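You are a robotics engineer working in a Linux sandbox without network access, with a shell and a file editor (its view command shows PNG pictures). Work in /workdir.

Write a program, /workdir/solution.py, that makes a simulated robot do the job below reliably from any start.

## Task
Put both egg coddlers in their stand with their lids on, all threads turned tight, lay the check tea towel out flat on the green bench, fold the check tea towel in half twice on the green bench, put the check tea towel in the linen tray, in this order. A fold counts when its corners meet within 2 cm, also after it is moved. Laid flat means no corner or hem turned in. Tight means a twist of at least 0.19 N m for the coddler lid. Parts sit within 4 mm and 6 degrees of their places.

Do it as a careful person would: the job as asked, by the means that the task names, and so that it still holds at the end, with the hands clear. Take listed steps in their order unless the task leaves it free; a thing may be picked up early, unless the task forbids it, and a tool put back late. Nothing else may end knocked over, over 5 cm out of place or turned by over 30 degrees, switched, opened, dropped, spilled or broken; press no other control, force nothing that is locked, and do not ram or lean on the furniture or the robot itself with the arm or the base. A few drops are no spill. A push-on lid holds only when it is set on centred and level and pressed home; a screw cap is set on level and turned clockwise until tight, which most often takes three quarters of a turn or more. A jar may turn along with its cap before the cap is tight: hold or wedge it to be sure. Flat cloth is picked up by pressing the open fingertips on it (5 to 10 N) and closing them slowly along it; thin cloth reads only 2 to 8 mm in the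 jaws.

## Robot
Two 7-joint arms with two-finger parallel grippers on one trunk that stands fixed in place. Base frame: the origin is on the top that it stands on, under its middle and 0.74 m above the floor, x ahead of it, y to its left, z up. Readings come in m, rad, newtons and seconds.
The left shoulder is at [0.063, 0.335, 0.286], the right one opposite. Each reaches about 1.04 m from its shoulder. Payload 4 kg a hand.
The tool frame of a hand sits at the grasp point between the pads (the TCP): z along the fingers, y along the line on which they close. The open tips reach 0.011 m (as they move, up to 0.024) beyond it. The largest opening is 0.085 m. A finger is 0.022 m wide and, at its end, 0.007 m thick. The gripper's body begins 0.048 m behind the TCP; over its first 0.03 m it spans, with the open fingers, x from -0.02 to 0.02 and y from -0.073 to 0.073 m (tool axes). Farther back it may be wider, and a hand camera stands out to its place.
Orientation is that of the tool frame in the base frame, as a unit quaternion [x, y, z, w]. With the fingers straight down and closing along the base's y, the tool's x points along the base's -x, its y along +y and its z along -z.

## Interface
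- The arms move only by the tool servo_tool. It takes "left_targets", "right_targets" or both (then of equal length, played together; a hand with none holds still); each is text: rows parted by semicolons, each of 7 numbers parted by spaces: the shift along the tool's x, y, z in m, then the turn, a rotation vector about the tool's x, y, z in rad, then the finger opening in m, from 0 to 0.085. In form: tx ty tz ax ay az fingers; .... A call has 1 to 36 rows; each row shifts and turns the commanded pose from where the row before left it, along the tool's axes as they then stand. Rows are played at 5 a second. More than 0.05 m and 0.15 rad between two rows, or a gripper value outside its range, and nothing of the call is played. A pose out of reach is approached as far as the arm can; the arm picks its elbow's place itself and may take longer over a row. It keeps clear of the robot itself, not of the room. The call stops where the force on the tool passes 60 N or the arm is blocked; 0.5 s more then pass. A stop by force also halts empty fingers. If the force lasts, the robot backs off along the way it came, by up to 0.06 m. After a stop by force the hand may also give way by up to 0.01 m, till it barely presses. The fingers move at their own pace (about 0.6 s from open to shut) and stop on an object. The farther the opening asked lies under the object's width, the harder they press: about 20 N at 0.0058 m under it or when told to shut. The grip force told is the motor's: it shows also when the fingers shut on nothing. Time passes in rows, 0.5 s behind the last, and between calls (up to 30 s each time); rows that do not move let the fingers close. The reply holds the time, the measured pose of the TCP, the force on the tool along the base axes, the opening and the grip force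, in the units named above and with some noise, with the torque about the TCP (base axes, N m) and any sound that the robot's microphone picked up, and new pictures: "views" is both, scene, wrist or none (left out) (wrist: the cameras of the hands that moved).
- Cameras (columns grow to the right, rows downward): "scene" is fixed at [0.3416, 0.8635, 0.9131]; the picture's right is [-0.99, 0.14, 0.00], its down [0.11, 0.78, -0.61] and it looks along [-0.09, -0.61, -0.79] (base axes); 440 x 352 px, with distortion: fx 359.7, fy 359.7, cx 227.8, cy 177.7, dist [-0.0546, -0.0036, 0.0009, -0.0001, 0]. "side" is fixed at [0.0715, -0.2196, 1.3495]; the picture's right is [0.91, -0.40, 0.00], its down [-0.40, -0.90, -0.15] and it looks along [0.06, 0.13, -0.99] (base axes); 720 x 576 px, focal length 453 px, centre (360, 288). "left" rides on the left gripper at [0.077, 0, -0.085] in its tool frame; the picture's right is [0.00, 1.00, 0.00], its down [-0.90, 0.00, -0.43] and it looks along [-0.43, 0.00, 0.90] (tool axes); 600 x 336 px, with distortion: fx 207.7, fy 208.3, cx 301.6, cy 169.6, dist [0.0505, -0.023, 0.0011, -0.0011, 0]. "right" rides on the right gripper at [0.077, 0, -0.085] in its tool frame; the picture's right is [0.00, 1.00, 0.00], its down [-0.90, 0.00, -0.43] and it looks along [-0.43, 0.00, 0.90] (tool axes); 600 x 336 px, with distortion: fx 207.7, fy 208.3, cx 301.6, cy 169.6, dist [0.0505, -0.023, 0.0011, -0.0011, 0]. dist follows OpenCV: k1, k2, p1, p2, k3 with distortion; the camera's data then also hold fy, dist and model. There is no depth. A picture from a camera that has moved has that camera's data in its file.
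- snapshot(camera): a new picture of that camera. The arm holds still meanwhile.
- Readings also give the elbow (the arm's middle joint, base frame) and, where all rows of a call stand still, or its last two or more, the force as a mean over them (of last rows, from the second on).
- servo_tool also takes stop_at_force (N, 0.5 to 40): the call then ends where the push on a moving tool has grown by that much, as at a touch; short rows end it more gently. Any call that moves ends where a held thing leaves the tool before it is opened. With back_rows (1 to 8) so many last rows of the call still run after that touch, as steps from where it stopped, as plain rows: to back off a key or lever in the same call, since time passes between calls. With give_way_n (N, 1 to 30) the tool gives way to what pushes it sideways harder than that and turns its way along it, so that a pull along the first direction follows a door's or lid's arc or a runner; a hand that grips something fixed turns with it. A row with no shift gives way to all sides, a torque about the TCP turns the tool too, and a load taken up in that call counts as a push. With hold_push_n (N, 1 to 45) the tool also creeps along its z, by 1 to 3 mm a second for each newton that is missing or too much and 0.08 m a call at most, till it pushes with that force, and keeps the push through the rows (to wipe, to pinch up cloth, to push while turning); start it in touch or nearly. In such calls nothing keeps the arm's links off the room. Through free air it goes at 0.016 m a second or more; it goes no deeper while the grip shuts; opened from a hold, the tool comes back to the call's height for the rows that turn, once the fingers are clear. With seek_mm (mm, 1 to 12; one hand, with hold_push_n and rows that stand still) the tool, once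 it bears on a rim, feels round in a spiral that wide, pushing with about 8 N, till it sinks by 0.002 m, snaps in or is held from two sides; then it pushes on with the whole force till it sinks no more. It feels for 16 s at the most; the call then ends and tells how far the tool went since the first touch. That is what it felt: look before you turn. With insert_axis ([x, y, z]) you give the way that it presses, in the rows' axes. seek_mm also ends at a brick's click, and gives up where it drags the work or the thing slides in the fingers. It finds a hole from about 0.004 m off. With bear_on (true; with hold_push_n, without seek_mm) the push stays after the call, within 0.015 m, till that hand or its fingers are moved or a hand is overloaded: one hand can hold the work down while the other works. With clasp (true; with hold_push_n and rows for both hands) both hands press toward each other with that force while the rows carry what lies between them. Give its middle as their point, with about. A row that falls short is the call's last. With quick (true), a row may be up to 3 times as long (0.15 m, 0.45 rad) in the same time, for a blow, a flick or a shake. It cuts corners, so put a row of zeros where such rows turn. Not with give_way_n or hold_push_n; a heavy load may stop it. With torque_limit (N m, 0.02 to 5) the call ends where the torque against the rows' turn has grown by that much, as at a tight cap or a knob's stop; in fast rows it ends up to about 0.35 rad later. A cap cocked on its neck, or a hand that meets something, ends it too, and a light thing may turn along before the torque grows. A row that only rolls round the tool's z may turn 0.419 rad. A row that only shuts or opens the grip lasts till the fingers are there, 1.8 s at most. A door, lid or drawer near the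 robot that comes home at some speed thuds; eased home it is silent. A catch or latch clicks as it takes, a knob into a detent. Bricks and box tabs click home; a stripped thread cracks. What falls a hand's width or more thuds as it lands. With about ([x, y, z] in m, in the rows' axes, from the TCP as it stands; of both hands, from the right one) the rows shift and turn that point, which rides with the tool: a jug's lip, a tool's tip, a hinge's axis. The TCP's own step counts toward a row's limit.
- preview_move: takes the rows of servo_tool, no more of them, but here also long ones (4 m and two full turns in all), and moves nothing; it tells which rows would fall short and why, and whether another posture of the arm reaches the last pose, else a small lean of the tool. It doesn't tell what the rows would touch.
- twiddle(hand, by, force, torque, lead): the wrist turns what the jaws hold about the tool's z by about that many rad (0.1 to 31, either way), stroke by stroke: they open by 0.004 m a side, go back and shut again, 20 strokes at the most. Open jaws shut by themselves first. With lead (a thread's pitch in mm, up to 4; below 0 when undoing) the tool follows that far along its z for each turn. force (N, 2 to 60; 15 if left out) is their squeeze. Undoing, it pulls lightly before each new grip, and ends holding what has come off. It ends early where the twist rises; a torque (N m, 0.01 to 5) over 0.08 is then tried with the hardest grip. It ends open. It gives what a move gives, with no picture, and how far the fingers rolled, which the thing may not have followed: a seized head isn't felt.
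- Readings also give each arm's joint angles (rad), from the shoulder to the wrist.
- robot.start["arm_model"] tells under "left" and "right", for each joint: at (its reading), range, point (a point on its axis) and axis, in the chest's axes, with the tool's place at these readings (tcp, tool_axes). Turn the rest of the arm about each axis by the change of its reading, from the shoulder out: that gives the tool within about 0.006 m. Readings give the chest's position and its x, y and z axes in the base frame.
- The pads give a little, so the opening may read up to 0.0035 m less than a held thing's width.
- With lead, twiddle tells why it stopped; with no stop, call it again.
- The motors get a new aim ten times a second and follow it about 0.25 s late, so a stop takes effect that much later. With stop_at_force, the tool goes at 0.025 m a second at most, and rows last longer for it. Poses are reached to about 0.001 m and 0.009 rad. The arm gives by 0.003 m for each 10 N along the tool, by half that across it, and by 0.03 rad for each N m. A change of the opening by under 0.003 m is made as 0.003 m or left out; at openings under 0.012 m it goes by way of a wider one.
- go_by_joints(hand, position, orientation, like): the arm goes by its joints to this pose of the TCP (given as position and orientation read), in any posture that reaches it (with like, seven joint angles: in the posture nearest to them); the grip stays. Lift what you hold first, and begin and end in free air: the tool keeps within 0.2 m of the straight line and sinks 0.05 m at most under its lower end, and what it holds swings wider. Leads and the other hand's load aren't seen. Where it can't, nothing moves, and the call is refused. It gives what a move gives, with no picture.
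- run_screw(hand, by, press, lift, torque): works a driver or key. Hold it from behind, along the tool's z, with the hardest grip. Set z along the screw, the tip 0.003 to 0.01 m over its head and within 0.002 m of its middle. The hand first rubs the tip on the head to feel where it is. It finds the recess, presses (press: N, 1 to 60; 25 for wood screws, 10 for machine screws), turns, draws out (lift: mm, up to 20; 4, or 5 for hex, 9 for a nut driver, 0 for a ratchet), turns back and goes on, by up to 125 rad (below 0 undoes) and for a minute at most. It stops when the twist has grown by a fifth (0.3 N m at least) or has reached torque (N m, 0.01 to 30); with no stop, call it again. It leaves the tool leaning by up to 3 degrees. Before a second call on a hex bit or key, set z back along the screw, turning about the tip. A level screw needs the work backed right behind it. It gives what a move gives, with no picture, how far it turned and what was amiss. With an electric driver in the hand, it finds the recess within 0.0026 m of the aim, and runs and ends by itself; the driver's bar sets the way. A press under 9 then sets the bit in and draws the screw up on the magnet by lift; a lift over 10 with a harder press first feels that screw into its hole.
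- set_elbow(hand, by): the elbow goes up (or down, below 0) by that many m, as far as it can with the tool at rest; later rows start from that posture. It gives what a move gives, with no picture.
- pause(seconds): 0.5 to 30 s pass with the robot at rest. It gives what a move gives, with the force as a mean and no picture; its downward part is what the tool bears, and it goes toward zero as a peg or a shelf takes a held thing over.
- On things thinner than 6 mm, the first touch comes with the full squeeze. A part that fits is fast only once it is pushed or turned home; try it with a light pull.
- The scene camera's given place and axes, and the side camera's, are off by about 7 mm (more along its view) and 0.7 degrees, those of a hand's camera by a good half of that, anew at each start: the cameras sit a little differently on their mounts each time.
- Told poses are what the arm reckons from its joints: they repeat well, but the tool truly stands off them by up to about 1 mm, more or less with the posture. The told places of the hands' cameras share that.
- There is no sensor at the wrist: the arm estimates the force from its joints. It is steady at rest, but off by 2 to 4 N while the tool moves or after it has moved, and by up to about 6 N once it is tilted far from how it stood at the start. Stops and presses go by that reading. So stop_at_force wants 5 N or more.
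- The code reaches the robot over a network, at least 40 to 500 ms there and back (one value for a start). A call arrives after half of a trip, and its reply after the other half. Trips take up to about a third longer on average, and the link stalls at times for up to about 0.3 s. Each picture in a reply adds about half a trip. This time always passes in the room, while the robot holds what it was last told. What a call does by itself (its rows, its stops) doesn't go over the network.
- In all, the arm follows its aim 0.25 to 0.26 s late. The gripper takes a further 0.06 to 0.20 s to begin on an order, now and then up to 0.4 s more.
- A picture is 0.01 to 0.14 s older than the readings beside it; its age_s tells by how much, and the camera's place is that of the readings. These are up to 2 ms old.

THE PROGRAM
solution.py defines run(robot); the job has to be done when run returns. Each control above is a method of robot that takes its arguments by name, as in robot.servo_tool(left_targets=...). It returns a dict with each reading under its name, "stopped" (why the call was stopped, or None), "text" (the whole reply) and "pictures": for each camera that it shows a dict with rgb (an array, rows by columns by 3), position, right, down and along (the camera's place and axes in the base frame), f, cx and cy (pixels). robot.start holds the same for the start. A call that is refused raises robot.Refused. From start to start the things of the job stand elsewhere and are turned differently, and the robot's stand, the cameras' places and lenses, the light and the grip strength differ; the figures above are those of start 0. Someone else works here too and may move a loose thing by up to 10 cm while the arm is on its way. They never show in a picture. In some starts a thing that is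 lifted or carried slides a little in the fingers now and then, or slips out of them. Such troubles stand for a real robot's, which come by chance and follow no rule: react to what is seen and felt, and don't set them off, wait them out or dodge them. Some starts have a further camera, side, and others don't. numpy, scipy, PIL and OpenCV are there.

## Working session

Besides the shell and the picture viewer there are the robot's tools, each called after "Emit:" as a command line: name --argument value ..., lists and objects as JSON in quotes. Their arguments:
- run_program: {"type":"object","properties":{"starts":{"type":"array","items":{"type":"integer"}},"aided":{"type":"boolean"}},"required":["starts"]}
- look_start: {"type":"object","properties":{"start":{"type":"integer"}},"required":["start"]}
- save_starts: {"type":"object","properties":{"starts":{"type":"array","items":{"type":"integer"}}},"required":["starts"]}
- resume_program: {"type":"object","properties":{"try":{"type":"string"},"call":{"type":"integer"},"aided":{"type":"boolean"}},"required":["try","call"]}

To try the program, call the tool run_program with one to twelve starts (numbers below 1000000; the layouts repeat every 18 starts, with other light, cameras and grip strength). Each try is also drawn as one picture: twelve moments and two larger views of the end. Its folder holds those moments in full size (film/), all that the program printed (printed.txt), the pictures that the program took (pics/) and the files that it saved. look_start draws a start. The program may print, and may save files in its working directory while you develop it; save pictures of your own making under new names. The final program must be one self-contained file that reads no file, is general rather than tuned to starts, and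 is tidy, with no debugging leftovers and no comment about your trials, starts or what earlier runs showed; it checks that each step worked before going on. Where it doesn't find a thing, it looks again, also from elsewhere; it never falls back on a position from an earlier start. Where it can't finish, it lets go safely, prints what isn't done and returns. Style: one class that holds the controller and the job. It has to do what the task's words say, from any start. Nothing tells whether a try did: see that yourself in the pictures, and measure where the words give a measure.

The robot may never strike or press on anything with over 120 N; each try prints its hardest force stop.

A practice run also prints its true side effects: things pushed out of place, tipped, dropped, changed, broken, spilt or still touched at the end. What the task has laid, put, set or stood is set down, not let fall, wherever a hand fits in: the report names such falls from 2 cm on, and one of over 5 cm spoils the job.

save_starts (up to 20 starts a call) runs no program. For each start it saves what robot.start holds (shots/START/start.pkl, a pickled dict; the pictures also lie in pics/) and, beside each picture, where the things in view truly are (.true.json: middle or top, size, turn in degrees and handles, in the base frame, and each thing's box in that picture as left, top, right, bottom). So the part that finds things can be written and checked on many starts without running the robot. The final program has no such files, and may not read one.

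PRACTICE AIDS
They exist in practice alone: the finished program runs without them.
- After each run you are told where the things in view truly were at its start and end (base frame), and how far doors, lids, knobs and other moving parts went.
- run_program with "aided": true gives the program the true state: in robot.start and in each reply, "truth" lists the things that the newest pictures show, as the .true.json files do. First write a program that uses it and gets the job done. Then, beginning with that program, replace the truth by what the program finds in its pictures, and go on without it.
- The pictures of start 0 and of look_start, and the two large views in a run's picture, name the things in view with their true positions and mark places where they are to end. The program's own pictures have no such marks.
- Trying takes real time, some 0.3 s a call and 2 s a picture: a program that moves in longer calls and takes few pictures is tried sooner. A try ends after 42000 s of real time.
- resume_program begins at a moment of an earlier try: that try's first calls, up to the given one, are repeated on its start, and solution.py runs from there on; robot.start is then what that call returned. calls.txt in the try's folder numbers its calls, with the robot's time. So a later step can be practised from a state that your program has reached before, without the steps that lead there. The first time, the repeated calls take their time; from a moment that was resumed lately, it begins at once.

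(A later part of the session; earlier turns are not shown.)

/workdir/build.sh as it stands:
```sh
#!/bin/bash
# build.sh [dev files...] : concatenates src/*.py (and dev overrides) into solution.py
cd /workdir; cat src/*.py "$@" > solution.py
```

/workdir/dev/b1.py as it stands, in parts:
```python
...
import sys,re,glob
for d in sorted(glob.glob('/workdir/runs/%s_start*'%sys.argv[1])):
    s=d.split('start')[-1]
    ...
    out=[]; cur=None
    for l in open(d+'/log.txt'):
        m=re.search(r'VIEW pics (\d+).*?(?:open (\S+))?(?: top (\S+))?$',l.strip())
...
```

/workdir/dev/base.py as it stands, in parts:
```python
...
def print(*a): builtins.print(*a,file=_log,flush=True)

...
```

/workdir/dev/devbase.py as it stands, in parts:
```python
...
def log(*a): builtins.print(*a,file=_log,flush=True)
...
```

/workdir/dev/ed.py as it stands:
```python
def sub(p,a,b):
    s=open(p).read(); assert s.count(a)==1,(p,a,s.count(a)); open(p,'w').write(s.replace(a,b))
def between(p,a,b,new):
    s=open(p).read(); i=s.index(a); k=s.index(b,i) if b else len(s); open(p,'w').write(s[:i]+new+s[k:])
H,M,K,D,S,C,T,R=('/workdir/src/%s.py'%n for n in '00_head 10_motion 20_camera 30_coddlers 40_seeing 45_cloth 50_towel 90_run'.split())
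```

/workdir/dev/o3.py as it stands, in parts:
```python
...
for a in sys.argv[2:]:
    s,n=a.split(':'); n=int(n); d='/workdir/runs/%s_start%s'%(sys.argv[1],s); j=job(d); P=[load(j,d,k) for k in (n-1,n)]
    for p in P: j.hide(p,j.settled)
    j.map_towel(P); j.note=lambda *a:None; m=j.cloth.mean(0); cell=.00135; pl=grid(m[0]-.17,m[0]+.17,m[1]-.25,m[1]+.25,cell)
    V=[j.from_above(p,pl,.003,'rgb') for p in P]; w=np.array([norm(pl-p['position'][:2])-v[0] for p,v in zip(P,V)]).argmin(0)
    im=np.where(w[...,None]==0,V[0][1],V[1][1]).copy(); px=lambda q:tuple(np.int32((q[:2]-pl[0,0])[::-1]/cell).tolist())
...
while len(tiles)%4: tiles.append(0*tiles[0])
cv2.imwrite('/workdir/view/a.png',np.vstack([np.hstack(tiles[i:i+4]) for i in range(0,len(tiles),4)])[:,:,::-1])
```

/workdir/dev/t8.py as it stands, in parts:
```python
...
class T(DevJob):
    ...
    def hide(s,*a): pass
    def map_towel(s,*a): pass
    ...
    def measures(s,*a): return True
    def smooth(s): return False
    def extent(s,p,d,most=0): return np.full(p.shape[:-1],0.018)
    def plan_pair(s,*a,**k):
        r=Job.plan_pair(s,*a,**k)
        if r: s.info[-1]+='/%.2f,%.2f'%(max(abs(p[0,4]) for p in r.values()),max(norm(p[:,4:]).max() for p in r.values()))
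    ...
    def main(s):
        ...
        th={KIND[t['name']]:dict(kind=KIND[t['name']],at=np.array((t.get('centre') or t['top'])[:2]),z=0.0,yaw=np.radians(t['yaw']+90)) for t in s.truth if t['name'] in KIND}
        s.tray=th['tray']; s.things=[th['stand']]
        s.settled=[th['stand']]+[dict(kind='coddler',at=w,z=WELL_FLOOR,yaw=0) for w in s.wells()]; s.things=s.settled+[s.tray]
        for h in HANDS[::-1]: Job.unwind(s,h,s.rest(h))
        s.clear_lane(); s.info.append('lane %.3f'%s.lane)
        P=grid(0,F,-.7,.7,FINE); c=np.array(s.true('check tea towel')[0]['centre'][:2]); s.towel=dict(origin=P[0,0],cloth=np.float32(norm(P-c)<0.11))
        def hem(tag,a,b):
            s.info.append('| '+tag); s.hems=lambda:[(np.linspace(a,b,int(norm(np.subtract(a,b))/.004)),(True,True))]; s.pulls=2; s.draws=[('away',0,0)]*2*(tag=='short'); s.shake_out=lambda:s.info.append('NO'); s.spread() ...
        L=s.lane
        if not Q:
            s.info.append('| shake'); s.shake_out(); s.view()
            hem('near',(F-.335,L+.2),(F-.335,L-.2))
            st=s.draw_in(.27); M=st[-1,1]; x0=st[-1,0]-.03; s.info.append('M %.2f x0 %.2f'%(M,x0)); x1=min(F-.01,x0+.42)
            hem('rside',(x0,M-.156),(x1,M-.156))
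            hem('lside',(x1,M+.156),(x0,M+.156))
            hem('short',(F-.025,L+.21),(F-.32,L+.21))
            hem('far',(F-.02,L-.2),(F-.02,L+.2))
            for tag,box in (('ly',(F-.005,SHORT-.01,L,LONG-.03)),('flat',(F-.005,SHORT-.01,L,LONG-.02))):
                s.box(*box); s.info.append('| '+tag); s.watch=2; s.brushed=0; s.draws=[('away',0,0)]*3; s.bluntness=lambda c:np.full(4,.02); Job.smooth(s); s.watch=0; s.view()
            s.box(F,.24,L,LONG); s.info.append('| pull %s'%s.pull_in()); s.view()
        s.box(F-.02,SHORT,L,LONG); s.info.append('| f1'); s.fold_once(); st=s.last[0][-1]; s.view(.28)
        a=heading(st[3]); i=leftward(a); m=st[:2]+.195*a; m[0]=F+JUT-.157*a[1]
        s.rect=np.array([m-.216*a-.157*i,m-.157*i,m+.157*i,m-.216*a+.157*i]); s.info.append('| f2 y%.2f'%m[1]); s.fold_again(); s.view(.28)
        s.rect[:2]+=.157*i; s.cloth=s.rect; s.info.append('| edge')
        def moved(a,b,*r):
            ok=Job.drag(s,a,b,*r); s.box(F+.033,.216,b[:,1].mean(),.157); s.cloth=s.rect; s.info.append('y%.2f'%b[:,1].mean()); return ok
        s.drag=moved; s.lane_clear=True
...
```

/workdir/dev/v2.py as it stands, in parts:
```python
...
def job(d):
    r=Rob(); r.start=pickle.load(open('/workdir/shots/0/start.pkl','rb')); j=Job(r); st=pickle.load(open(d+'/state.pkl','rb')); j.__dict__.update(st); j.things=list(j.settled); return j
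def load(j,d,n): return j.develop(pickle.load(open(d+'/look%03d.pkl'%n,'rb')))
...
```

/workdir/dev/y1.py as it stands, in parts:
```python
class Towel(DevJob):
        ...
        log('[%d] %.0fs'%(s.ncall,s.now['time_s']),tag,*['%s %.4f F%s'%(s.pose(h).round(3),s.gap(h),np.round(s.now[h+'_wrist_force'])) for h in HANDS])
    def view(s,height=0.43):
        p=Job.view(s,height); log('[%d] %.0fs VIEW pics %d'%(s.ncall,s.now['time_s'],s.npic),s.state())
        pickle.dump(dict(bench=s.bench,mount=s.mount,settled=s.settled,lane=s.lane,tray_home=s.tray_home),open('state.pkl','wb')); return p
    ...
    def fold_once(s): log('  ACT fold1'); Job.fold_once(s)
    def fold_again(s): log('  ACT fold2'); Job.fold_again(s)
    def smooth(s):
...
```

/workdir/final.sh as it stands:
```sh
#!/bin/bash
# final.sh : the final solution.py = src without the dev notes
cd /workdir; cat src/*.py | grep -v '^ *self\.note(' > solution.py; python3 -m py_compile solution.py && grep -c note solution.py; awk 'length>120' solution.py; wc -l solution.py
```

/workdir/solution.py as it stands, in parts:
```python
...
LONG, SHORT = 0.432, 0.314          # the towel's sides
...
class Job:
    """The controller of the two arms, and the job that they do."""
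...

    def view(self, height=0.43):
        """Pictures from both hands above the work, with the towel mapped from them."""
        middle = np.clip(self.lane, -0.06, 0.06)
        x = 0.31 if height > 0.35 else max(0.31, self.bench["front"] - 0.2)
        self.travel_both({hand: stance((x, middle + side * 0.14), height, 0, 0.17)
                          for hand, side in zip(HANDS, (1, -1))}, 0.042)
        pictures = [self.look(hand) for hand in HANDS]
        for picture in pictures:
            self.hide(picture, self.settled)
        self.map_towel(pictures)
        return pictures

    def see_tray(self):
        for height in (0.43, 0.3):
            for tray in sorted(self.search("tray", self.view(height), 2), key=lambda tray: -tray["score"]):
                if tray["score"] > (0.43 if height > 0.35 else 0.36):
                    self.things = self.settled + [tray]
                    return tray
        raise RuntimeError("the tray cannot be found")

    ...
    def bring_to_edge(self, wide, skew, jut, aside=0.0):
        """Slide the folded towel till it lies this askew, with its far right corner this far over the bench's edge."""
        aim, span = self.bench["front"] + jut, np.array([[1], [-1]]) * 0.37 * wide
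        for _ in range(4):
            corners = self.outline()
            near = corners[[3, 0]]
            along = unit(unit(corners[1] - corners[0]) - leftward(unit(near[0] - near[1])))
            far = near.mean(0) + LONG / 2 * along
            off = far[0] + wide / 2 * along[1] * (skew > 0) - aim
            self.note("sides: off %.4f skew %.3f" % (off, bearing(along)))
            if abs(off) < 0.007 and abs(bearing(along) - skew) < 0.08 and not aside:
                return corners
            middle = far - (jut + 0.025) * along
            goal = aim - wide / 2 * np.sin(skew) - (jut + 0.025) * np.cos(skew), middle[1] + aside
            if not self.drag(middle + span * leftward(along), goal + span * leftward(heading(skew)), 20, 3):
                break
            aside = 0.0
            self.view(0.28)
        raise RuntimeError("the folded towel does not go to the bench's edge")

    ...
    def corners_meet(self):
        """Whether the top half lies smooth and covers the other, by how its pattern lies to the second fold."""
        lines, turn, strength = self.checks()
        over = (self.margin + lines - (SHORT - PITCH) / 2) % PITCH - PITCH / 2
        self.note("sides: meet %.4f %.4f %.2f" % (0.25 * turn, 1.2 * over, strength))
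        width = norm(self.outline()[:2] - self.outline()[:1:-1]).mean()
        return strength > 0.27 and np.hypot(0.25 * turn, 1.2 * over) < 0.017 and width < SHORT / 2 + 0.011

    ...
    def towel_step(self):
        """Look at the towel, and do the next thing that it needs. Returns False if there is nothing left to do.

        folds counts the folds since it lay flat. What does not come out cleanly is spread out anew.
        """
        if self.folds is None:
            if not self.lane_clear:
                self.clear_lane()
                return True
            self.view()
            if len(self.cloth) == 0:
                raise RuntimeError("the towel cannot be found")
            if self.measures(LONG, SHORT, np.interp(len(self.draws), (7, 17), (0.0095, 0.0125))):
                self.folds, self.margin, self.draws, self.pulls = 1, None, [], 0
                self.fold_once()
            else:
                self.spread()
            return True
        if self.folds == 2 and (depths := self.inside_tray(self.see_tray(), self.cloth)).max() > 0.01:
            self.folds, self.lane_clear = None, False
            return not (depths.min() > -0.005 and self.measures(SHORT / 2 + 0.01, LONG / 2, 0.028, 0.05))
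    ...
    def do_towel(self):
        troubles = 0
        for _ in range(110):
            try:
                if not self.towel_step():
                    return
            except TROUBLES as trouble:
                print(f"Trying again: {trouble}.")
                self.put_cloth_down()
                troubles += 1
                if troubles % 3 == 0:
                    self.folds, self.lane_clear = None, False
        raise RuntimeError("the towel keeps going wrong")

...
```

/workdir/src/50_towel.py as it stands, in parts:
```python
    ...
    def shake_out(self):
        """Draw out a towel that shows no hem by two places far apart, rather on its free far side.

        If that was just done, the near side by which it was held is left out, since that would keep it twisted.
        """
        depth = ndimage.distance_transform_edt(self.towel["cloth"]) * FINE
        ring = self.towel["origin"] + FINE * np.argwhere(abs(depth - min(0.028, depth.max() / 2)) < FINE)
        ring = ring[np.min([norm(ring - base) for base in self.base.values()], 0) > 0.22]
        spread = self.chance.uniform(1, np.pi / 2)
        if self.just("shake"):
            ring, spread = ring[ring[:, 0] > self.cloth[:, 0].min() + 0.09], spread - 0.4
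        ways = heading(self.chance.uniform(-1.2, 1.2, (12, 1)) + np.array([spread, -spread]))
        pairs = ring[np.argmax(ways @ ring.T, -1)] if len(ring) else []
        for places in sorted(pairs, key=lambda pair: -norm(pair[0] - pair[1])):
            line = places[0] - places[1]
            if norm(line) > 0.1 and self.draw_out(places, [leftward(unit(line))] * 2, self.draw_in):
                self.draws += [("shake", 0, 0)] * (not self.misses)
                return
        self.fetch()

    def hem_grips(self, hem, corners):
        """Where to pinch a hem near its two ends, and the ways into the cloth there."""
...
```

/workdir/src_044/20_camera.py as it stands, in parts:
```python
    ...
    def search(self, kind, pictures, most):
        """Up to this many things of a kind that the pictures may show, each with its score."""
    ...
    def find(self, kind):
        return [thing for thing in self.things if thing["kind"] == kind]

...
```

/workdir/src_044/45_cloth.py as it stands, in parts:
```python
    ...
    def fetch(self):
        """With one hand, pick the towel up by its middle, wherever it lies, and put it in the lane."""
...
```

```bash
cd /workdir && python3 - <<'E'
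exec(open('/workdir/dev/ed.py').read())
sub(T,'''                self.draws += [("shake", 0, 0)] * (not self.misses)
                return
        self.fetch()
''','''                self.draws += [("shake", 0, 0)] * (not self.misses)
                return
        self.draws.append(("fetch", 0, 0))
        self.fetch()
''')
import glob,re
rows=[]
for d in sorted(sum([glob.glob('/workdir/runs/%s_start*'%r) for r in ('037','039','040','044')],[])):
    t=open(d+'/log.txt').read()
    for part in t.split('ACT fold2')[1:]:
        m=re.search(r'pressed \[.*?\] ([\d.]+) F\[.*?\] \[.*?\] ([\d.]+)',part[part.find('nipped'):]) if 'nipped' in part[:4000] else None
        if not m: continue
        off=re.findall(r'off (\S+) skew (\S+)',part[:part.find('nipped')]); nxt=re.search(r'ACT (\w+)',part[part.find('nipped'):]); to=re.search(r'turned over \[.*?\] ([\d.]+) F\[.*?\] \[.*?\] ([\d.]+)',part)
        rows.append((float(m[2]),float(m[1]),to and to[1],off[-1][0] if off else None,nxt and nxt[1],d.split('/')[-1].replace('start','')))
for r in sorted(rows): print(*r,end=' | ')
E
```

```text
0.0016 0.0044 0.0016 0.0062 hem 044_1035 | 0.0016 0.0068 0.0020 0.0054 hem 044_1042 | 0.002 0.0025 0.0025 0.0013 stow 037_217 | 0.0021 0.0063 0.0021 0.0033 stow 037_222 | 0.0023 0.0023 0.0020 0.0037 hem 039_266 | 0.0023 0.0023 0.0023 -0.0012 stow 040_1013 | 0.0023 0.0023 0.0023 0.0006 stow 040_1016 | 0.0023 0.0031 0.0031 -0.0017 stow 037_225 | 0.0023 0.0044 0.0020 -0.0038 stow 037_216 | 0.0024 0.0019 0.0019 0.0018 stow 044_1032 | 0.0024 0.0021 0.0015 0.0000 stow 044_1034 | 0.0024 0.0024 0.0020 0.0014 stow 039_268 | 0.0024 0.0024 0.0024 -0.0030 stow 044_1043 | 0.0024 0.0024 0.0024 0.0022 stow 040_1025 | 0.0024 0.0024 0.0024 0.0024 hem 044_1035 | 0.0024 0.0027 0.0019 0.0004 stow 037_226 | 0.0024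 0.0028 0.0028 0.0008 stow 044_1035 | 0.0024 0.0036 0.0020 -0.0018 stow 039_261 | 0.0024 0.0064 0.0020 -0.0006 stow 037_229 | 0.0025 0.0019 0.0019 -0.0019 stow 037_219 | 0.0025 0.002 0.0017 -0.0033 stow 039_269 | 0.0025 0.008 0.0020 0.0001 hem 040_1009 | 0.0026 0.0019 0.0019 -0.0035 stow 044_1038 | 0.0026 0.0023 0.0023 0.0009 stow 039_266 | 0.0026 0.0026 0.0019 -0.0000 stow 040_1012 | 0.0026 0.0067 0.0016 -0.0003 stow 040_1011 | 0.0027 0.002 0.0020 -0.0006 stow 044_1040 | 0.0027 0.002 0.0020 -0.0018 stow 040_1009 | 0.0027 0.0023 0.0020 -0.0003 stow 039_252 | 0.0027 0.0025 0.0025 -0.0008 stow 040_1008 | 0.0027 0.0027 0.0023 0.0043 stow 037_233 | 0.0027 0.0027 0.0027 0.0001 hem 040_1014 | 0.0027 0.0032 0.0027 -0.0012 stow 039_258 | 0.0028 0.0019 0.0019 0.0000 stow 039_259 | 0.0028 0.0024 0.0021 0.0016 stow 040_1021 | 0.0028 0.0024 0.0024 -0.0019 stow 040_1010 | 0.0028 0.0024 0.0024 0.0011 hem 044_1036 | 0.0028 0.0024 0.0024 0.0017 stow 044_1036 | 0.0028 0.0032 0.0020 0.0004 hem 044_1027 | 0.0028 0.0036 0.0024 0.0004 stow 044_1027 | 0.0028 0.0044 0.0020 0.0038 stow 044_1033 | 0.0029 0.0023 0.0023 -0.0037 stow 037_227 | 0.0029 0.0026 0.0026 0.0012 stow 039_263 | 0.0029 0.0029 0.0029 -0.0062 stow 039_255 | 0.0029 0.0032 0.0029 -0.0032 hem 044_1038 | 0.0029 0.0032 0.0029 -0.0035 stow 044_1037 | 0.0029 0.0032 0.0029 -0.0043 stow 040_1023 | 0.0029 0.0035 0.0032 0.0006 hem 039_263 | 0.0029 0.0047 0.0021 0.0006 stow 039_262 | 0.0029 0.0076 0.0020 -0.0060 hem 040_1016 | 0.0032 0.0027 0.0027 0.0009 stow 044_1030 | 
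```

```bash
cd /workdir && python3 - <<'E'
exec(open('/workdir/dev/ed.py').read())
sub(T,'''    def view(self, height=0.43):
        """Pictures from both hands above the work, with the towel mapped from them."""
        middle = np.clip(self.lane, -0.06, 0.06)
''','''    def view(self, height, aside=0.0):
        """Pictures from both hands above the work, with the towel mapped from them."""
        middle = np.clip(self.lane, -0.06, 0.06) + aside
''')
sub(T,'''    def see_tray(self):
''','''    def see_towel(self, height):
        for aside in (0, -0.1, 0.1):
            self.view(height, aside)
            if len(self.cloth):
                return
        raise RuntimeError("the towel cannot be found")

    def see_tray(self):
''')
sub(T,'''            self.view()
            if len(self.cloth) == 0:
                raise RuntimeError("the towel cannot be found")
''','''            self.see_towel(0.43)
''')
sub(T,'''            aside = 0.0
            self.view(0.28)
''','''            aside = 0.0
            self.see_towel(0.28)
''')
sub(T,'''        self.view(0.28)
        if self.measures(SHORT, LONG''','''        self.see_towel(0.28)
        if self.measures(SHORT, LONG''')
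sub(T,'range(110)','range(90)')
sub('/workdir/dev/y1.py','''    def view(s,height=0.43):
        p=Job.view(s,height);''','''    def view(s,height=0.43,aside=0):
        p=Job.view(s,height,aside);''')
sub('/workdir/dev/t8.py',"    def smooth(s): return False\n","    def smooth(s): return False\n    def view(s,h=.43,a=0): return Job.view(s,h,a)\n    def see_towel(s,h): s.view(h)\n")
sub('/workdir/dev/t8.py',"        L=s.lane\n","        L=s.lane\n        for h in (.43,.28):\n            for a in (0,-.1,.1): s.view(h,a)\n")
sub('/workdir/dev/t8.py',"s.draws=[('away',0,0)]*3;","s.draws=[('away',0,0)]*4;")
E
grep -n "self.view(" src/*.py; ./build.sh dev/devbase.py; python3 dev/t8.py 0 6 14 17 2>&1 | cut -c1-200; ./final.sh; python3 -m pyflakes solution.py 2>&1 | head; python3 - <<'E'
import ast,re
src=open('/workdir/solution.py').read(); t=ast.parse(src)
names=[n.name for n in ast.walk(t) if isinstance(n,ast.FunctionDef)]+[x.id for n in t.body if isinstance(n,ast.Assign) for tg in n.targets for x in ast.walk(tg) if isinstance(x,ast.Name)]
print('unused:',[n for n in names if len(re.findall(r'\b'+n+r'\b',src))<2])
attrs=set(re.findall(r'self\.(\w+)\(',src)); print('missing:',attrs-set(names))
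for f in ast.walk(t):
    if isinstance(f,ast.FunctionDef):
        st={n.id for n in ast.walk(f) if isinstance(n,ast.Name) and isinstance(n.ctx,ast.Store)}|{a.arg for a in f.args.args}; ld={n.id for n in ast.walk(f) if isinstance(n,ast.Name) and isinstance(n.ctx,ast.Load)}
        if st-ld-{'_','self'}: print(f.name,st-ld)
E
```

```text
src/50_towel.py:17:            self.view(height, aside)
src/50_towel.py:24:            for tray in sorted(self.search("tray", self.view(height), 2), key=lambda tray: -tray["score"]):
0 ok sim 575 cpu 15 lane 0.000 | shake 13 | near 6/0.05,0.05 in M 0.00 x0 0.23 | rside 13 in | lside 13 in | short 15 in | far 24/0.00,0.11 U away | ly + .04/1.6 + + + + | flat + .02/0.0 + + + + joint
6 the hands find no free way sim 56 cpu 2 tray(0.42,-0.52 t0.00) lane -0.140 X U U X
14 ok sim 633 cpu 19 tray(0.33,-0.32 t0.00) lane 0.035 U | shake 8/0.15,0.15 | near 6/0.40,0.40 in M 0.04 x0 0.15 | rside 8 in | lside 8 in | short -2(l:other@4/9) 7/0.40,0.40 flipped U | far 24/0.00,
17 ok sim 637 cpu 17 tray(0.38,-0.56 t0.00) lane -0.210 U | shake -1(l:other@28/29) -2(l:other@28/29) -2(l:other@28/29) -2(l:other@28/29) -2(l:other@28/29) -2(l:other@28/29) -6(r:joint@0/9) -6(r:joint
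0
1873 solution.py
python3.13: No module named pyflakes
unused: ['__init__']
missing: set()
```

```bash
cd /workdir && python3 - <<'E'
exec(open('/workdir/dev/ed.py').read())
sub(T,'''        for aside in (0, -0.1, 0.1):
            self.view(height, aside)
            if len(self.cloth):
                return
        raise RuntimeError("the towel cannot be found")
''','''        """Map the towel from above the work or, if it does not show there, from further aside."""
        for aside in (0, -0.1, 0.1):
            with suppress(RuntimeError):
                self.view(height, aside)
                if len(self.cloth):
                    return
        raise RuntimeError("the towel cannot be seen")
''')
sub('/workdir/dev/t8.py',"        for h in (.43,.28):\n            for a in (0,-.1,.1): s.view(h,a)\n","")
E
./build.sh dev/devbase.py; python3 dev/t8.py 6 2>&1 | cut -c1-120
cat > dev/o4.py <<'E'
"""o4.py: run towel_step of the FINAL build on recorded views, with the motions stubbed"""
exec(open('/workdir/dev/v2.py').read().split("if __name__")[0])
for s,ns in (('1042',range(64,138,2)),('1030',(37,39,41,43,45,48))):
    d='/workdir/runs/044_start'+s; j=job(d); j.lane_clear=True; out=[]
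    def view(h,a=0):
        P=[load(j,d,k) for k in (n-1,n)]
        for p in P: j.hide(p,j.settled)
        j.map_towel(P); return P
    j.view=view
    j.draw_out=lambda p,c,w:(out.append('%d:%s'%(n,w.__name__[:3])),True)[1]
    for name in ('fetch','brush','fold_once','fold_again','stow','drag'): setattr(j,name,lambda *a,name=name:(out.append('%d:%s'%(n,name)),True)[1])
    for n in ns:
        if s=='1042': j.folds=None
        if n==48 and s=='1030': j.margin=0.0; j.corners_meet(); j.corners_meet=lambda:True
        j.towel_step()
    print(s,*out); print([d[0] for d in j.draws])
E
./final.sh; python3 dev/o4.py; grep -n -i -E "run 0|start [0-9]|debug|TODO|trial" solution.py
```

```text
6 ok sim 578 cpu 16 tray(0.42,-0.52 t0.00) lane -0.140 | shake 9 | near 7/0.45,0.45 in M -0.08 x0 0.15 | rside 7/0.40,0.
0
1875 solution.py
1042 64:dra 66:dra 68:dra 70:dra 72:dra 74:dra 76:dra 78:dra 80:dra 82:dra 84:dra 86:dra 88:dra 90:dra 92:dra 94:dra 96:fetch 98:dra 100:dra 102:dra 104:brush 104:brush 104:brush 104:brush 104:brush 104:brush 106:lay 108:drag 110:brush 112:dra 114:lay 116:drag 118:brush 120:dra 122:lay 124:drag 126:fold_once 128:dra 130:lay 132:drag 134:dra 136:dra
['flipped', 'away', 'in', 'in']
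1030 37:dra 39:lay 41:drag 43:fold_once 45:fold_again 48:stow
[]
```

```bash
cd /workdir && rm -rf src_045 && cp -r src src_045 && cp solution.py final_045.py && md5sum solution.py
```

```text
06a7dadd73cdd2ffb68798baf7b221d4  solution.py
```

Emit:
run_program --starts '[1044,1046,1047,1049,1050,1057,1058,1059,1060,1061]' --aided false

```text
start 1044: the program ran to its end; ended at 799 s after 344 calls; force stops 0; side effects: none; picture: runs/045_start1044/film.png
truly, at the start (base frame, m): coddler stand middle [0.172, 0.228, 0.01], turned -160.0 degrees; egg coddler middle [0.439, 0.31, 0.029], turned 176.0 degrees; egg coddler middle [0.455, 0.396, 0.029], turned 30.0 degrees; coddler lid middle [0.254, 0.41, 0.018], turned -158.0 degrees; coddler lid middle [0.309, 0.297, 0.018], turned 40.0 degrees; check tea towel middle [0.302, -0.044, 0.018], its own corners [[0.331, 0.069, 0.003], [0.247, 0.047, 0.001], [0.262, 0.001, 0.034], [0.377, -0.112, 0.001]], 24% lying open; green bench top [0.235, -0.05, 0.0], turned 90.0 degrees; dry tray top [0.339, -0.406, 0.006], turned 116.0 degrees
truly, at the end (base frame, m): coddler stand middle [0.172, 0.227, 0.01], turned -160.0 degrees; egg coddler middle [0.184, 0.193, 0.041], turned -69.0 degrees; egg coddler middle [0.16, 0.26, 0.041], turned -166.0 degrees; coddler lid middle [0.184, 0.193, 0.079], turned 137.0 degrees; coddler lid middle [0.16, 0.26, 0.079], turned -155.0 degrees; check tea towel middle [0.339, -0.404, 0.01], its own corners [[0.401, -0.294, 0.014], [0.407, -0.295, 0.007], [0.404, -0.291, 0.009], [0.396, -0.292, 0.01]], 27% lying open; green bench top [0.235, -0.05, 0.0], turned 90.0 degrees; dry tray top [0.339, -0.406, 0.006], turned 116.0 degrees; linen tray middle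 [0.339, -0.406, 0.015], turned 116.0 degrees

start 1046: the program ran to its end; ended at 506 s after 243 calls; force stops 0; side effects: none; picture: runs/045_start1046/film.png
truly, at the start (base frame, m): coddler stand middle [0.307, 0.481, 0.01], turned -20.0 degrees; egg coddler middle [0.391, 0.266, 0.029], turned -140.0 degrees; egg coddler middle [0.18, 0.189, 0.029], turned 110.0 degrees; coddler lid middle [0.157, 0.433, 0.018], turned 180.0 degrees; coddler lid middle [0.469, 0.365, 0.018], turned -25.0 degrees; check tea towel middle [0.323, 0.003, 0.02], its own corners [[0.321, 0.119, 0.005], [0.256, 0.06, 0.001], [0.232, -0.005, 0.001], [0.424, -0.074, 0.001]], 23% lying open; green bench top [0.185, 0.0, 0.0], turned 90.0 degrees; dry tray top [0.289, -0.333, 0.006], turned 91.0 degrees
truly, at the end (base frame, m): coddler stand middle [0.307, 0.481, 0.01], turned -20.0 degrees; egg coddler middle [0.294, 0.446, 0.041], turned -6.0 degrees; egg coddler middle [0.096, 0.007, 0.027], turned 85.0 degrees; coddler lid middle [0.158, 0.433, 0.018], turned 180.0 degrees; coddler lid middle [0.294, 0.446, 0.079], turned 122.0 degrees; check tea towel middle [0.323, 0.003, 0.02], its own corners [[0.321, 0.119, 0.005], [0.256, 0.06, 0.001], [0.232, -0.005, 0.001], [0.424, -0.074, 0.001]], 23% lying open; green bench top [0.185, 0.0, 0.0], turned 90.0 degrees; dry tray top [0.289, -0.333, 0.006], turned 91.0 degrees; linen tray middle [0.289, -0.333, 0.015], turned 91.0 degrees
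Trying again: the jar is not where it was.
Trying again: the grip on the jar failed.
Trying again: there is no free place to screw a lid on.
Trying again: there is no free place to screw a lid on.
Trying again: there is no free place to screw a lid on.
Trying again: there is no free place to screw a lid on.
Trying again: there is no free place to screw a lid on.
Trying again: there is no free place to screw a lid on.
Trying again: there is no free place to screw a lid on.
Trying again: there is no free place to screw a lid on.
Stopped, because the coddlers keep going wrong. Not done: closing the coddlers and standing them in their stand; spreading and folding the towel and putting it in the tray; putting the tray back.

start 1047: the program ran to its end; ended at 1613 s after 635 calls; force stops 0; side effects: none; picture: runs/045_start1047/film.png
truly, at the start (base frame, m): coddler stand middle [0.233, 0.194, 0.01], turned -174.0 degrees; egg coddler middle [0.306, 0.331, 0.029], turned 108.0 degrees; egg coddler middle [0.43, 0.091, 0.029], turned -15.0 degrees; coddler lid middle [0.303, 0.452, 0.018], turned -150.0 degrees; coddler lid middle [0.397, 0.296, 0.018], turned 34.0 degrees; check tea towel middle [0.267, -0.042, 0.018], its own corners [[0.324, 0.052, 0.013], [0.251, 0.08, 0.001], [0.256, 0.006, 0.039], [0.321, -0.195, 0.001]], 26% lying open; green bench top [0.185, -0.05, 0.0], turned 90.0 degrees; dry tray top [0.335, -0.372, 0.006], turned 68.0 degrees
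truly, at the end (base frame, m): coddler stand middle [0.233, 0.193, 0.01], turned -174.0 degrees; egg coddler middle [0.31, 0.183, 0.029], turned 139.0 degrees; egg coddler middle [0.229, 0.229, 0.041], turned 178.0 degrees; coddler lid middle [0.31, 0.183, 0.067], turned 60.0 degrees; coddler lid middle [0.229, 0.229, 0.079], turned -39.0 degrees; check tea towel middle [0.332, -0.376, 0.01], its own corners [[0.459, -0.345, 0.011], [0.449, -0.334, 0.018], [0.445, -0.334, 0.018], [0.462, -0.346, 0.007]], 27% lying open; green bench top [0.185, -0.05, 0.0], turned 90.0 degrees; dry tray top [0.336, -0.374, 0.006], turned 69.0 degrees; linen tray middle [0.336, -0.374, 0.015], turned 69.0 degrees
Trying again: the grip on the lid failed.

start 1049: the program ran to its end; ended at 1020 s after 440 calls; force stops 0; side effects: none; picture: runs/045_start1049/film.png
truly, at the start (base frame, m): coddler stand middle [0.173, 0.091, 0.01], turned -104.0 degrees; egg coddler middle [0.389, 0.238, 0.029], turned 61.0 degrees; egg coddler middle [0.228, 0.263, 0.029], turned 68.0 degrees; coddler lid middle [0.454, 0.36, 0.018], turned 57.0 degrees; coddler lid middle [0.311, 0.5, 0.018], turned -93.0 degrees; check tea towel middle [0.309, -0.007, 0.02], its own corners [[0.371, 0.093, 0.003], [0.292, 0.107, 0.001], [0.278, 0.037, 0.049], [0.388, -0.133, 0.001]], 26% lying open; green bench top [0.235, 0.0, 0.0], turned 90.0 degrees; dry tray top [0.399, -0.305, 0.006], turned 78.0 degrees; linen tray middle [0.399, -0.305, 0.015], turned 78.0 degrees
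truly, at the end (base frame, m): coddler stand middle [0.173, 0.091, 0.01], turned -104.0 degrees; egg coddler middle [0.137, 0.1, 0.041], turned -157.0 degrees; egg coddler middle [0.208, 0.082, 0.041], turned -134.0 degrees; coddler lid middle [0.137, 0.1, 0.079], turned 48.0 degrees; coddler lid middle [0.208, 0.082, 0.079], turned -161.0 degrees; check tea towel middle [0.397, -0.309, 0.01], its own corners [[0.518, -0.263, 0.007], [0.505, -0.257, 0.015], [0.514, -0.255, 0.008], [0.516, -0.263, 0.009]], 26% lying open; green bench top [0.235, 0.0, 0.0], turned 90.0 degrees; dry tray top [0.401, -0.306, 0.006], turned 78.0 degrees; linen tray middle [0.401, -0.306, 0.015], turned 78.0 degrees

start 1050: the program ran to its end; ended at 1024 s after 405 calls; force stops 0; side effects: none; picture: runs/045_start1050/film.png
truly, at the start (base frame, m): coddler stand middle [0.388, 0.156, 0.01], turned -58.0 degrees; egg coddler middle [0.222, 0.311, 0.029], turned -88.0 degrees; egg coddler middle [0.329, 0.336, 0.029], turned 21.0 degrees; coddler lid middle [0.442, 0.28, 0.018], turned -55.0 degrees; coddler lid middle [0.448, 0.433, 0.018], turned -32.0 degrees; check tea towel middle [0.382, -0.102, 0.018], its own corners [[0.45, -0.004, 0.01], [0.367, 0.015, 0.001], [0.339, -0.024, 0.001], [0.396, -0.266, 0.001]], 27% lying open; green bench top [0.235, -0.05, 0.0], turned 90.0 degrees; dry tray top [0.391, -0.386, 0.006], turned 62.0 degrees; linen tray middle [0.391, -0.386, 0.015], turned 62.0 degrees
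truly, at the end (base frame, m): coddler stand middle [0.388, 0.156, 0.01], turned -58.0 degrees; egg coddler middle [0.417, 0.175, 0.041], turned 90.0 degrees; egg coddler middle [0.356, 0.137, 0.041], turned -133.0 degrees; coddler lid middle [0.356, 0.137, 0.079], turned -30.0 degrees; coddler lid middle [0.417, 0.175, 0.079], turned -110.0 degrees; check tea towel middle [0.391, -0.394, 0.009], its own corners [[0.521, -0.373, 0.007], [0.513, -0.378, 0.016], [0.518, -0.371, 0.012], [0.52, -0.373, 0.01]], 26% lying open; green bench top [0.235, -0.05, 0.0], turned 90.0 degrees; dry tray top [0.393, -0.389, 0.006], turned 62.0 degrees; linen tray middle [0.393, -0.389, 0.015], turned 62.0 degrees

start 1057: the program ran to its end; ended at 887 s after 344 calls; force stops 0; side effects: none; picture: runs/045_start1057/film.png
truly, at the start (base frame, m): coddler stand middle [0.338, 0.19, 0.01], turned 159.0 degrees; egg coddler middle [0.204, 0.492, 0.029], turned 26.0 degrees; egg coddler middle [0.203, 0.406, 0.029], turned 88.0 degrees; coddler lid middle [0.386, 0.402, 0.018], turned -138.0 degrees; coddler lid middle [0.176, 0.218, 0.018], turned -93.0 degrees; check tea towel middle [0.339, -0.028, 0.019], its own corners [[0.393, 0.067, 0.006], [0.308, 0.068, 0.001], [0.338, -0.05, 0.066], [0.446, -0.109, 0.004]], 25% lying open; green bench top [0.235, 0.0, 0.0], turned 90.0 degrees; dry tray top [0.347, -0.326, 0.006], turned 75.0 degrees; linen tray middle [0.347, -0.326, 0.015], turned 75.0 degrees
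truly, at the end (base frame, m): coddler stand middle [0.337, 0.19, 0.01], turned 159.0 degrees; egg coddler middle [0.35, 0.223, 0.041], turned 139.0 degrees; egg coddler middle [0.323, 0.156, 0.041], turned 62.0 degrees; coddler lid middle [0.35, 0.223, 0.079], turned -145.0 degrees; coddler lid middle [0.323, 0.156, 0.079], turned 126.0 degrees; check tea towel middle [0.348, -0.326, 0.009], its own corners [[0.468, -0.279, 0.011], [0.468, -0.282, 0.013], [0.467, -0.283, 0.017], [0.47, -0.282, 0.007]], 26% lying open; green bench top [0.235, 0.0, 0.0], turned 90.0 degrees; dry tray top [0.347, -0.327, 0.006], turned 75.0 degrees; linen tray middle [0.347, -0.327, 0.015], turned 75.0 degrees

start 1058: the program ran to its end; ended at 1126 s after 484 calls; force stops 0; side effects: none; picture: runs/045_start1058/film.png
truly, at the start (base frame, m): coddler stand middle [0.335, 0.437, 0.01], turned 76.0 degrees; egg coddler middle [0.257, 0.552, 0.029], turned 33.0 degrees; egg coddler middle [-0.009, 0.559, 0.029], turned -120.0 degrees; coddler lid middle [0.352, 0.695, 0.018], turned 175.0 degrees; coddler lid middle [0.083, 0.68, 0.018], turned 138.0 degrees; check tea towel middle [0.232, 0.213, 0.021], its own corners [[0.304, 0.303, 0.003], [0.213, 0.316, 0.001], [0.193, 0.248, 0.053], [0.327, 0.124, 0.002]], 25% lying open; green bench top [0.135, 0.2, 0.0], turned 90.0 degrees; dry tray top [0.244, -0.099, 0.006], turned 83.0 degrees; linen tray middle [0.244, -0.099, 0.015], turned 83.0 degrees
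truly, at the end (base frame, m): coddler stand middle [0.335, 0.437, 0.01], turned 75.0 degrees; egg coddler middle [0.3, 0.445, 0.041], turned -171.0 degrees; egg coddler middle [0.371, 0.428, 0.041], turned 2.0 degrees; coddler lid middle [0.3, 0.445, 0.079], turned -163.0 degrees; coddler lid middle [0.371, 0.428, 0.079], turned 140.0 degrees; check tea towel middle [0.246, -0.103, 0.01], its own corners [[0.358, -0.047, 0.007], [0.354, -0.038, 0.011], [0.358, -0.038, 0.008], [0.359, -0.046, 0.009]], 26% lying open; green bench top [0.135, 0.2, 0.0], turned 90.0 degrees; dry tray top [0.245, -0.099, 0.006], turned 83.0 degrees; linen tray middle [0.245, -0.099, 0.015], turned 83.0 degrees
Trying again: the coddler is not where it was.
Trying again: the hands were held up.

start 1059: the program ran to its end; ended at 1197 s after 515 calls; force stops 0; side effects: none; picture: runs/045_start1059/film.png
truly, at the start (base frame, m): coddler stand middle [0.201, 0.205, 0.01], turned -16.0 degrees; egg coddler middle [0.208, 0.376, 0.029], turned -99.0 degrees; egg coddler middle [0.284, 0.479, 0.029], turned -91.0 degrees; coddler lid middle [0.332, 0.342, 0.018], turned -147.0 degrees; coddler lid middle [0.381, 0.459, 0.018], turned 8.0 degrees; check tea towel middle [0.324, -0.034, 0.02], its own corners [[0.315, 0.077, 0.012], [0.246, 0.032, 0.001], [0.254, -0.006, 0.001], [0.437, -0.108, 0.001]], 23% lying open; green bench top [0.235, 0.0, 0.0], turned 90.0 degrees; dry tray top [0.287, -0.413, 0.006], turned 97.0 degrees
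truly, at the end (base frame, m): coddler stand middle [0.201, 0.205, 0.01], turned -16.0 degrees; egg coddler middle [0.19, 0.17, 0.041], turned 96.0 degrees; egg coddler middle [0.21, 0.239, 0.041], turned 133.0 degrees; coddler lid middle [0.19, 0.17, 0.079], turned -117.0 degrees; coddler lid middle [0.21, 0.239, 0.079], turned 83.0 degrees; check tea towel middle [0.289, -0.417, 0.01], its own corners [[0.383, -0.328, 0.014], [0.379, -0.329, 0.007], [0.377, -0.324, 0.012], [0.384, -0.325, 0.012]], 27% lying open; green bench top [0.235, 0.0, 0.0], turned 90.0 degrees; dry tray top [0.291, -0.414, 0.006], turned 97.0 degrees; linen tray middle [0.291, -0.414, 0.015], turned 97.0 degrees

start 1060: the program ran to its end; ended at 1218 s after 512 calls; force stops 0; side effects: none; picture: runs/045_start1060/film.png
truly, at the start (base frame, m): coddler stand middle [0.036, 0.636, 0.01], turned 49.0 degrees; egg coddler middle [0.408, 0.57, 0.029], turned 75.0 degrees; egg coddler middle [0.185, 0.419, 0.029], turned -87.0 degrees; coddler lid middle [0.262, 0.625, 0.018], turned -167.0 degrees; coddler lid middle [0.358, 0.682, 0.018], turned 110.0 degrees; check tea towel middle [0.259, 0.111, 0.019], its own corners [[0.323, 0.209, 0.006], [0.238, 0.219, 0.001], [0.253, 0.127, 0.056], [0.334, -0.029, 0.001]], 27% lying open; green bench top [0.135, 0.2, 0.0], turned 90.0 degrees; dry tray top [0.294, -0.182, 0.006], turned 97.0 degrees; linen tray middle [0.294, -0.182, 0.015], turned 97.0 degrees
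truly, at the end (base frame, m): coddler stand middle [0.036, 0.636, 0.01], turned 49.0 degrees; egg coddler middle [0.063, 0.612, 0.041], turned -124.0 degrees; egg coddler middle [0.009, 0.66, 0.041], turned 31.0 degrees; coddler lid middle [0.009, 0.66, 0.079], turned 131.0 degrees; coddler lid middle [0.063, 0.612, 0.079], turned -59.0 degrees; check tea towel middle [0.292, -0.184, 0.01], its own corners [[0.384, -0.099, 0.019], [0.388, -0.1, 0.007], [0.384, -0.097, 0.013], [0.381, -0.093, 0.016]], 26% lying open; green bench top [0.135, 0.2, 0.0], turned 90.0 degrees; dry tray top [0.298, -0.181, 0.006], turned 97.0 degrees; linen tray middle [0.298, -0.181, 0.015], turned 97.0 degrees

start 1061: the program ran to its end; ended at 1352 s after 511 calls; force stops 0; side effects: none; picture: runs/045_start1061/film.png
truly, at the start (base frame, m): coddler stand middle [0.174, 0.094, 0.01], turned -15.0 degrees; egg coddler middle [0.281, 0.302, 0.029], turned 160.0 degrees; egg coddler middle [0.331, 0.101, 0.029], turned -116.0 degrees; coddler lid middle [0.447, 0.333, 0.018], turned -4.0 degrees; coddler lid middle [0.426, 0.22, 0.018], turned 43.0 degrees; check tea towel middle [0.247, -0.13, 0.02], its own corners [[0.242, -0.021, 0.008], [0.184, -0.094, 0.001], [0.213, -0.094, 0.031], [0.368, -0.195, 0.001]], 23% lying open; green bench top [0.185, -0.05, 0.0], turned 90.0 degrees; dry tray top [0.299, -0.41, 0.006], turned 58.0 degrees; linen tray middle [0.299, -0.41, 0.015], turned 58.0 degrees
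truly, at the end (base frame, m): coddler stand middle [0.173, 0.093, 0.01], turned -15.0 degrees; egg coddler middle [0.163, 0.057, 0.041], turned 173.0 degrees; egg coddler middle [0.182, 0.128, 0.041], turned 11.0 degrees; coddler lid middle [0.163, 0.057, 0.079], turned 128.0 degrees; coddler lid middle [0.182, 0.128, 0.079], turned 4.0 degrees; check tea towel middle [0.303, -0.416, 0.01], its own corners [[0.426, -0.397, 0.008], [0.434, -0.405, 0.013], [0.432, -0.405, 0.015], [0.426, -0.4, 0.007]], 27% lying open; green bench top [0.185, -0.05, 0.0], turned 90.0 degrees; dry tray top [0.301, -0.412, 0.006], turned 59.0 degrees; linen tray middle [0.301, -0.412, 0.015], turned 59.0 degrees
```

```bash
cd /workdir; cut -c1-170 runs/045_start1046/calls.txt | sed -n '1,4p;105,175p'; ls runs/045_start1046/pics | grep png | tr '\n' ' '
```

```text
1 7.3 s go_by_joints
2 7.5 s snapshot
3 15.3 s go_by_joints
4 15.4 s snapshot
105 215.9 s servo_tool
106 217.0 s servo_tool
107 218.1 s servo_tool
108 221.8 s servo_tool
109 221.9 s snapshot
110 223.4 s servo_tool
111 225.5 s servo_tool
112 227.2 s servo_tool
113 229.8 s servo_tool
114 230.7 s servo_tool
115 231.5 s servo_tool
116 233.5 s servo_tool
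117 234.7 s servo_tool
118 235.8 s servo_tool
119 240.3 s servo_tool
120 240.4 s snapshot
121 241.9 s servo_tool
122 243.9 s servo_tool
123 245.7 s servo_tool
124 254.1 s servo_tool
125 254.2 s snapshot
126 261.1 s servo_tool
127 265.6 s servo_tool
128 267.6 s servo_tool
129 268.8 s servo_tool
130 268.9 s snapshot
131 272.2 s go_by_joints
132 276.9 s servo_tool
133 277.0 s snapshot
134 280.2 s servo_tool
135 280.4 s snapshot
136 283.5 s servo_tool
137 283.7 s snapshot
138 287.1 s go_by_joints
139 289.3 s servo_tool
140 289.4 s snapshot
141 295.6 s go_by_joints
142 300.8 s servo_tool
143 300.9 s snapshot
144 302.4 s servo_tool
145 304.5 s servo_tool
146 306.0 s servo_tool
147 306.9 s servo_tool
148 307.7 s servo_tool
149 311.0 s servo_tool
150 312.2 s servo_tool
151 312.4 s snapshot
152 315.5 s servo_tool
153 315.7 s snapshot
154 318.7 s set_elbow
155 323.8 s go_by_joints
156 326.9 s servo_tool
157 327.0 s snapshot
158 330.2 s servo_tool
159 330.4 s snapshot
160 333.3 s servo_tool
161 333.5 s snapshot
162 339.5 s servo_tool
163 340.4 s servo_tool
164 340.5 s snapshot
165 346.1 s servo_tool
166 346.3 s snapshot
167 349.4 s servo_tool
168 349.6 s snapshot
169 352.8 s servo_tool
170 352.9 s snapshot
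171 355.9 s servo_tool
172 356.1 s snapshot
173 362.3 s servo_tool
174 363.1 s servo_tool
175 363.3 s snapshot
000_left.png 000_right.png 000_scene.png 000_side.png 003_right.png 006_left.png 008_right.png 011_right.png 013_right.png 016_right.png 021_left.png 024_left.png 026_left.png 031_left.png 032_right.png 035_left.png 038_left.png 040_left.png 044_left.png 047_left.png 053_left.png 074_left.png 090_left.png 105_left.png 121_left.png 127_left.png 134_left.png 147_left.png 153_left.png 159_right.png 162_left.png 164_left.png 167_left.png 170_left.png 174_left.png 182_right.png 184_left.png 189_left.png 191_left.png 193_left.png 197_right.png 199_left.png 201_left.png 203_left.png 205_left.png 209_right.png 211_left.png 213_left.png 215_left.png 217_left.png 221_right.png 224_left.png 226_left.png 228_left.png 230_left.png 234_right.png 236_left.png 238_left.png 240_left.png 242_left.png 246_right.png 248_left.png 250_left.png 252_left.png 254_left.png 258_right.png 260_left.png 262_left.png 264_left.png 266_left.png 269_right.png 272_left.png 274_left.png 276_left.png 278_left.png 
```

View /workdir/runs/045_start1046/film.png

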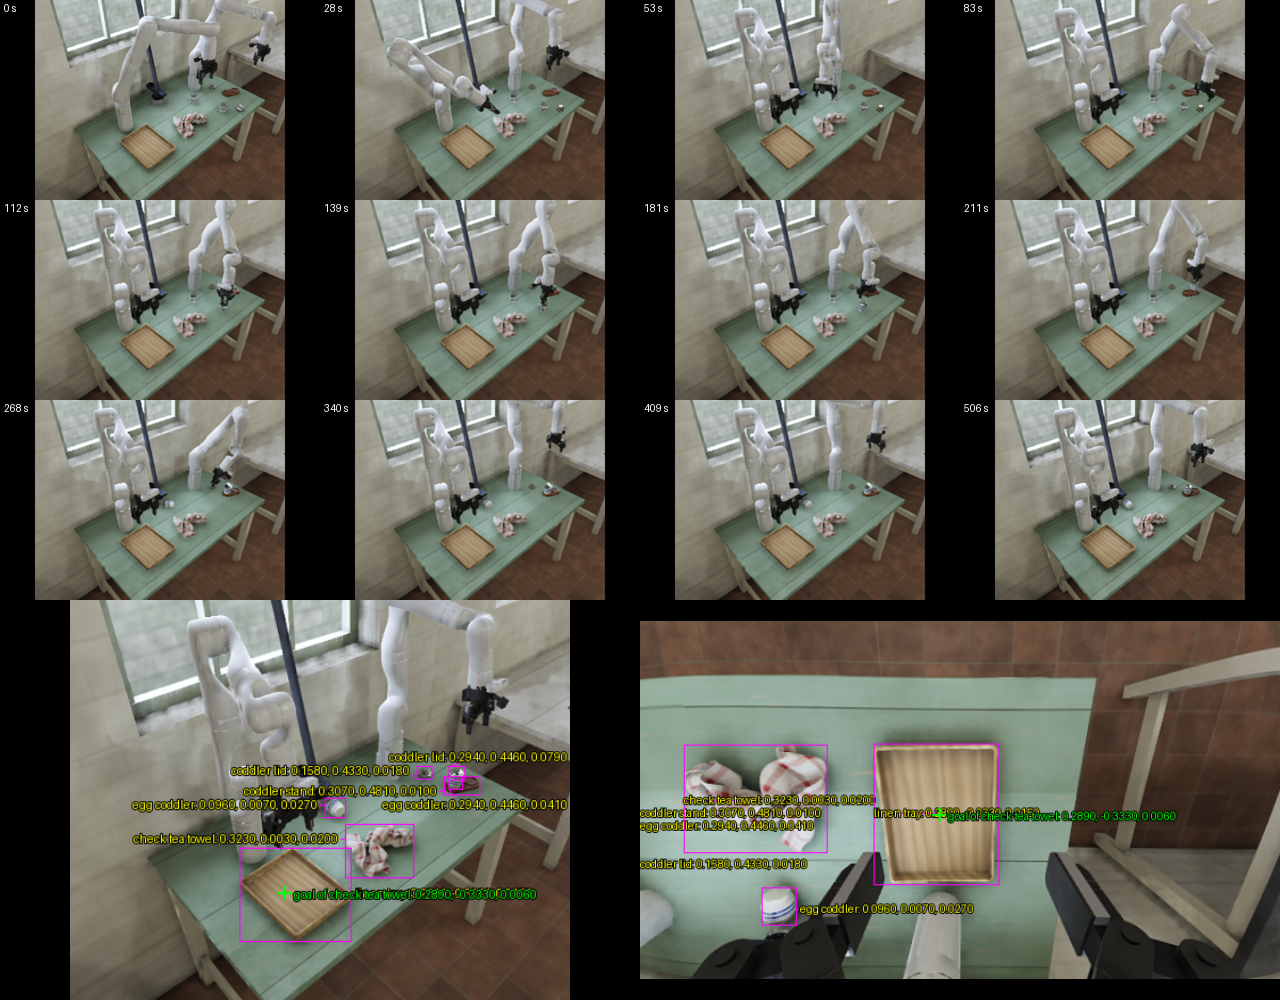

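```bash
cd /workdir && cat > dev/p1.py <<'E'
"""p1.py RUN START t0 t1: sheet of the program's pictures between two times"""
import sys,glob,cv2,json,numpy as np
d='/workdir/runs/%s_start%s'%tuple(sys.argv[1:3]); T=[(int(l.split()[0]),float(l.split()[1])) for l in open(d+'/calls.txt') if 'snapshot' in l]
P=[p for p in sorted(glob.glob(d+'/pics/*.png')) if not p.split('/')[-1].startswith('000')]
tiles=[]
for (c,t),p in zip(T,P):
    if float(sys.argv[3])<=t<=float(sys.argv[4]):
        im=cv2.resize(cv2.imread(p),(500,280)); j=json.load(open(p[:-4]+'.json')); cv2.putText(im,'%s c%d %.0fs %s'%(p.split('/')[-1][:-4],c,t,np.round(j['position'],2)),(5,16),0,.55,(0,0,255),2); tiles.append(im)
print(len(T),len(P),len(tiles))
while len(tiles)%3: tiles.append(0*tiles[0])
cv2.imwrite('/workdir/view/a.png',np.vstack([np.hstack(tiles[i:i+3]) for i in range(0,len(tiles),3)]))
E
python3 dev/p1.py 045 1046 195 302; cat runs/045_start1046/pics/147_left.json | cut -c1-600
```

```text
71 71 11
{"position": [0.2356, 0.5123, 0.1586], "right": [0.7082, -0.706, -0.0008], "down": [-0.4445, -0.4467, 0.7765], "along": [-0.5485, -0.5496, -0.6303], "f": 207.7, "cx": 301.6, "cy": 169.6, "fy": 208.3, "dist": [0.0505, -0.023, 0.0011, -0.0011, 0], "model": "radial", "age_s": 0.08}
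```

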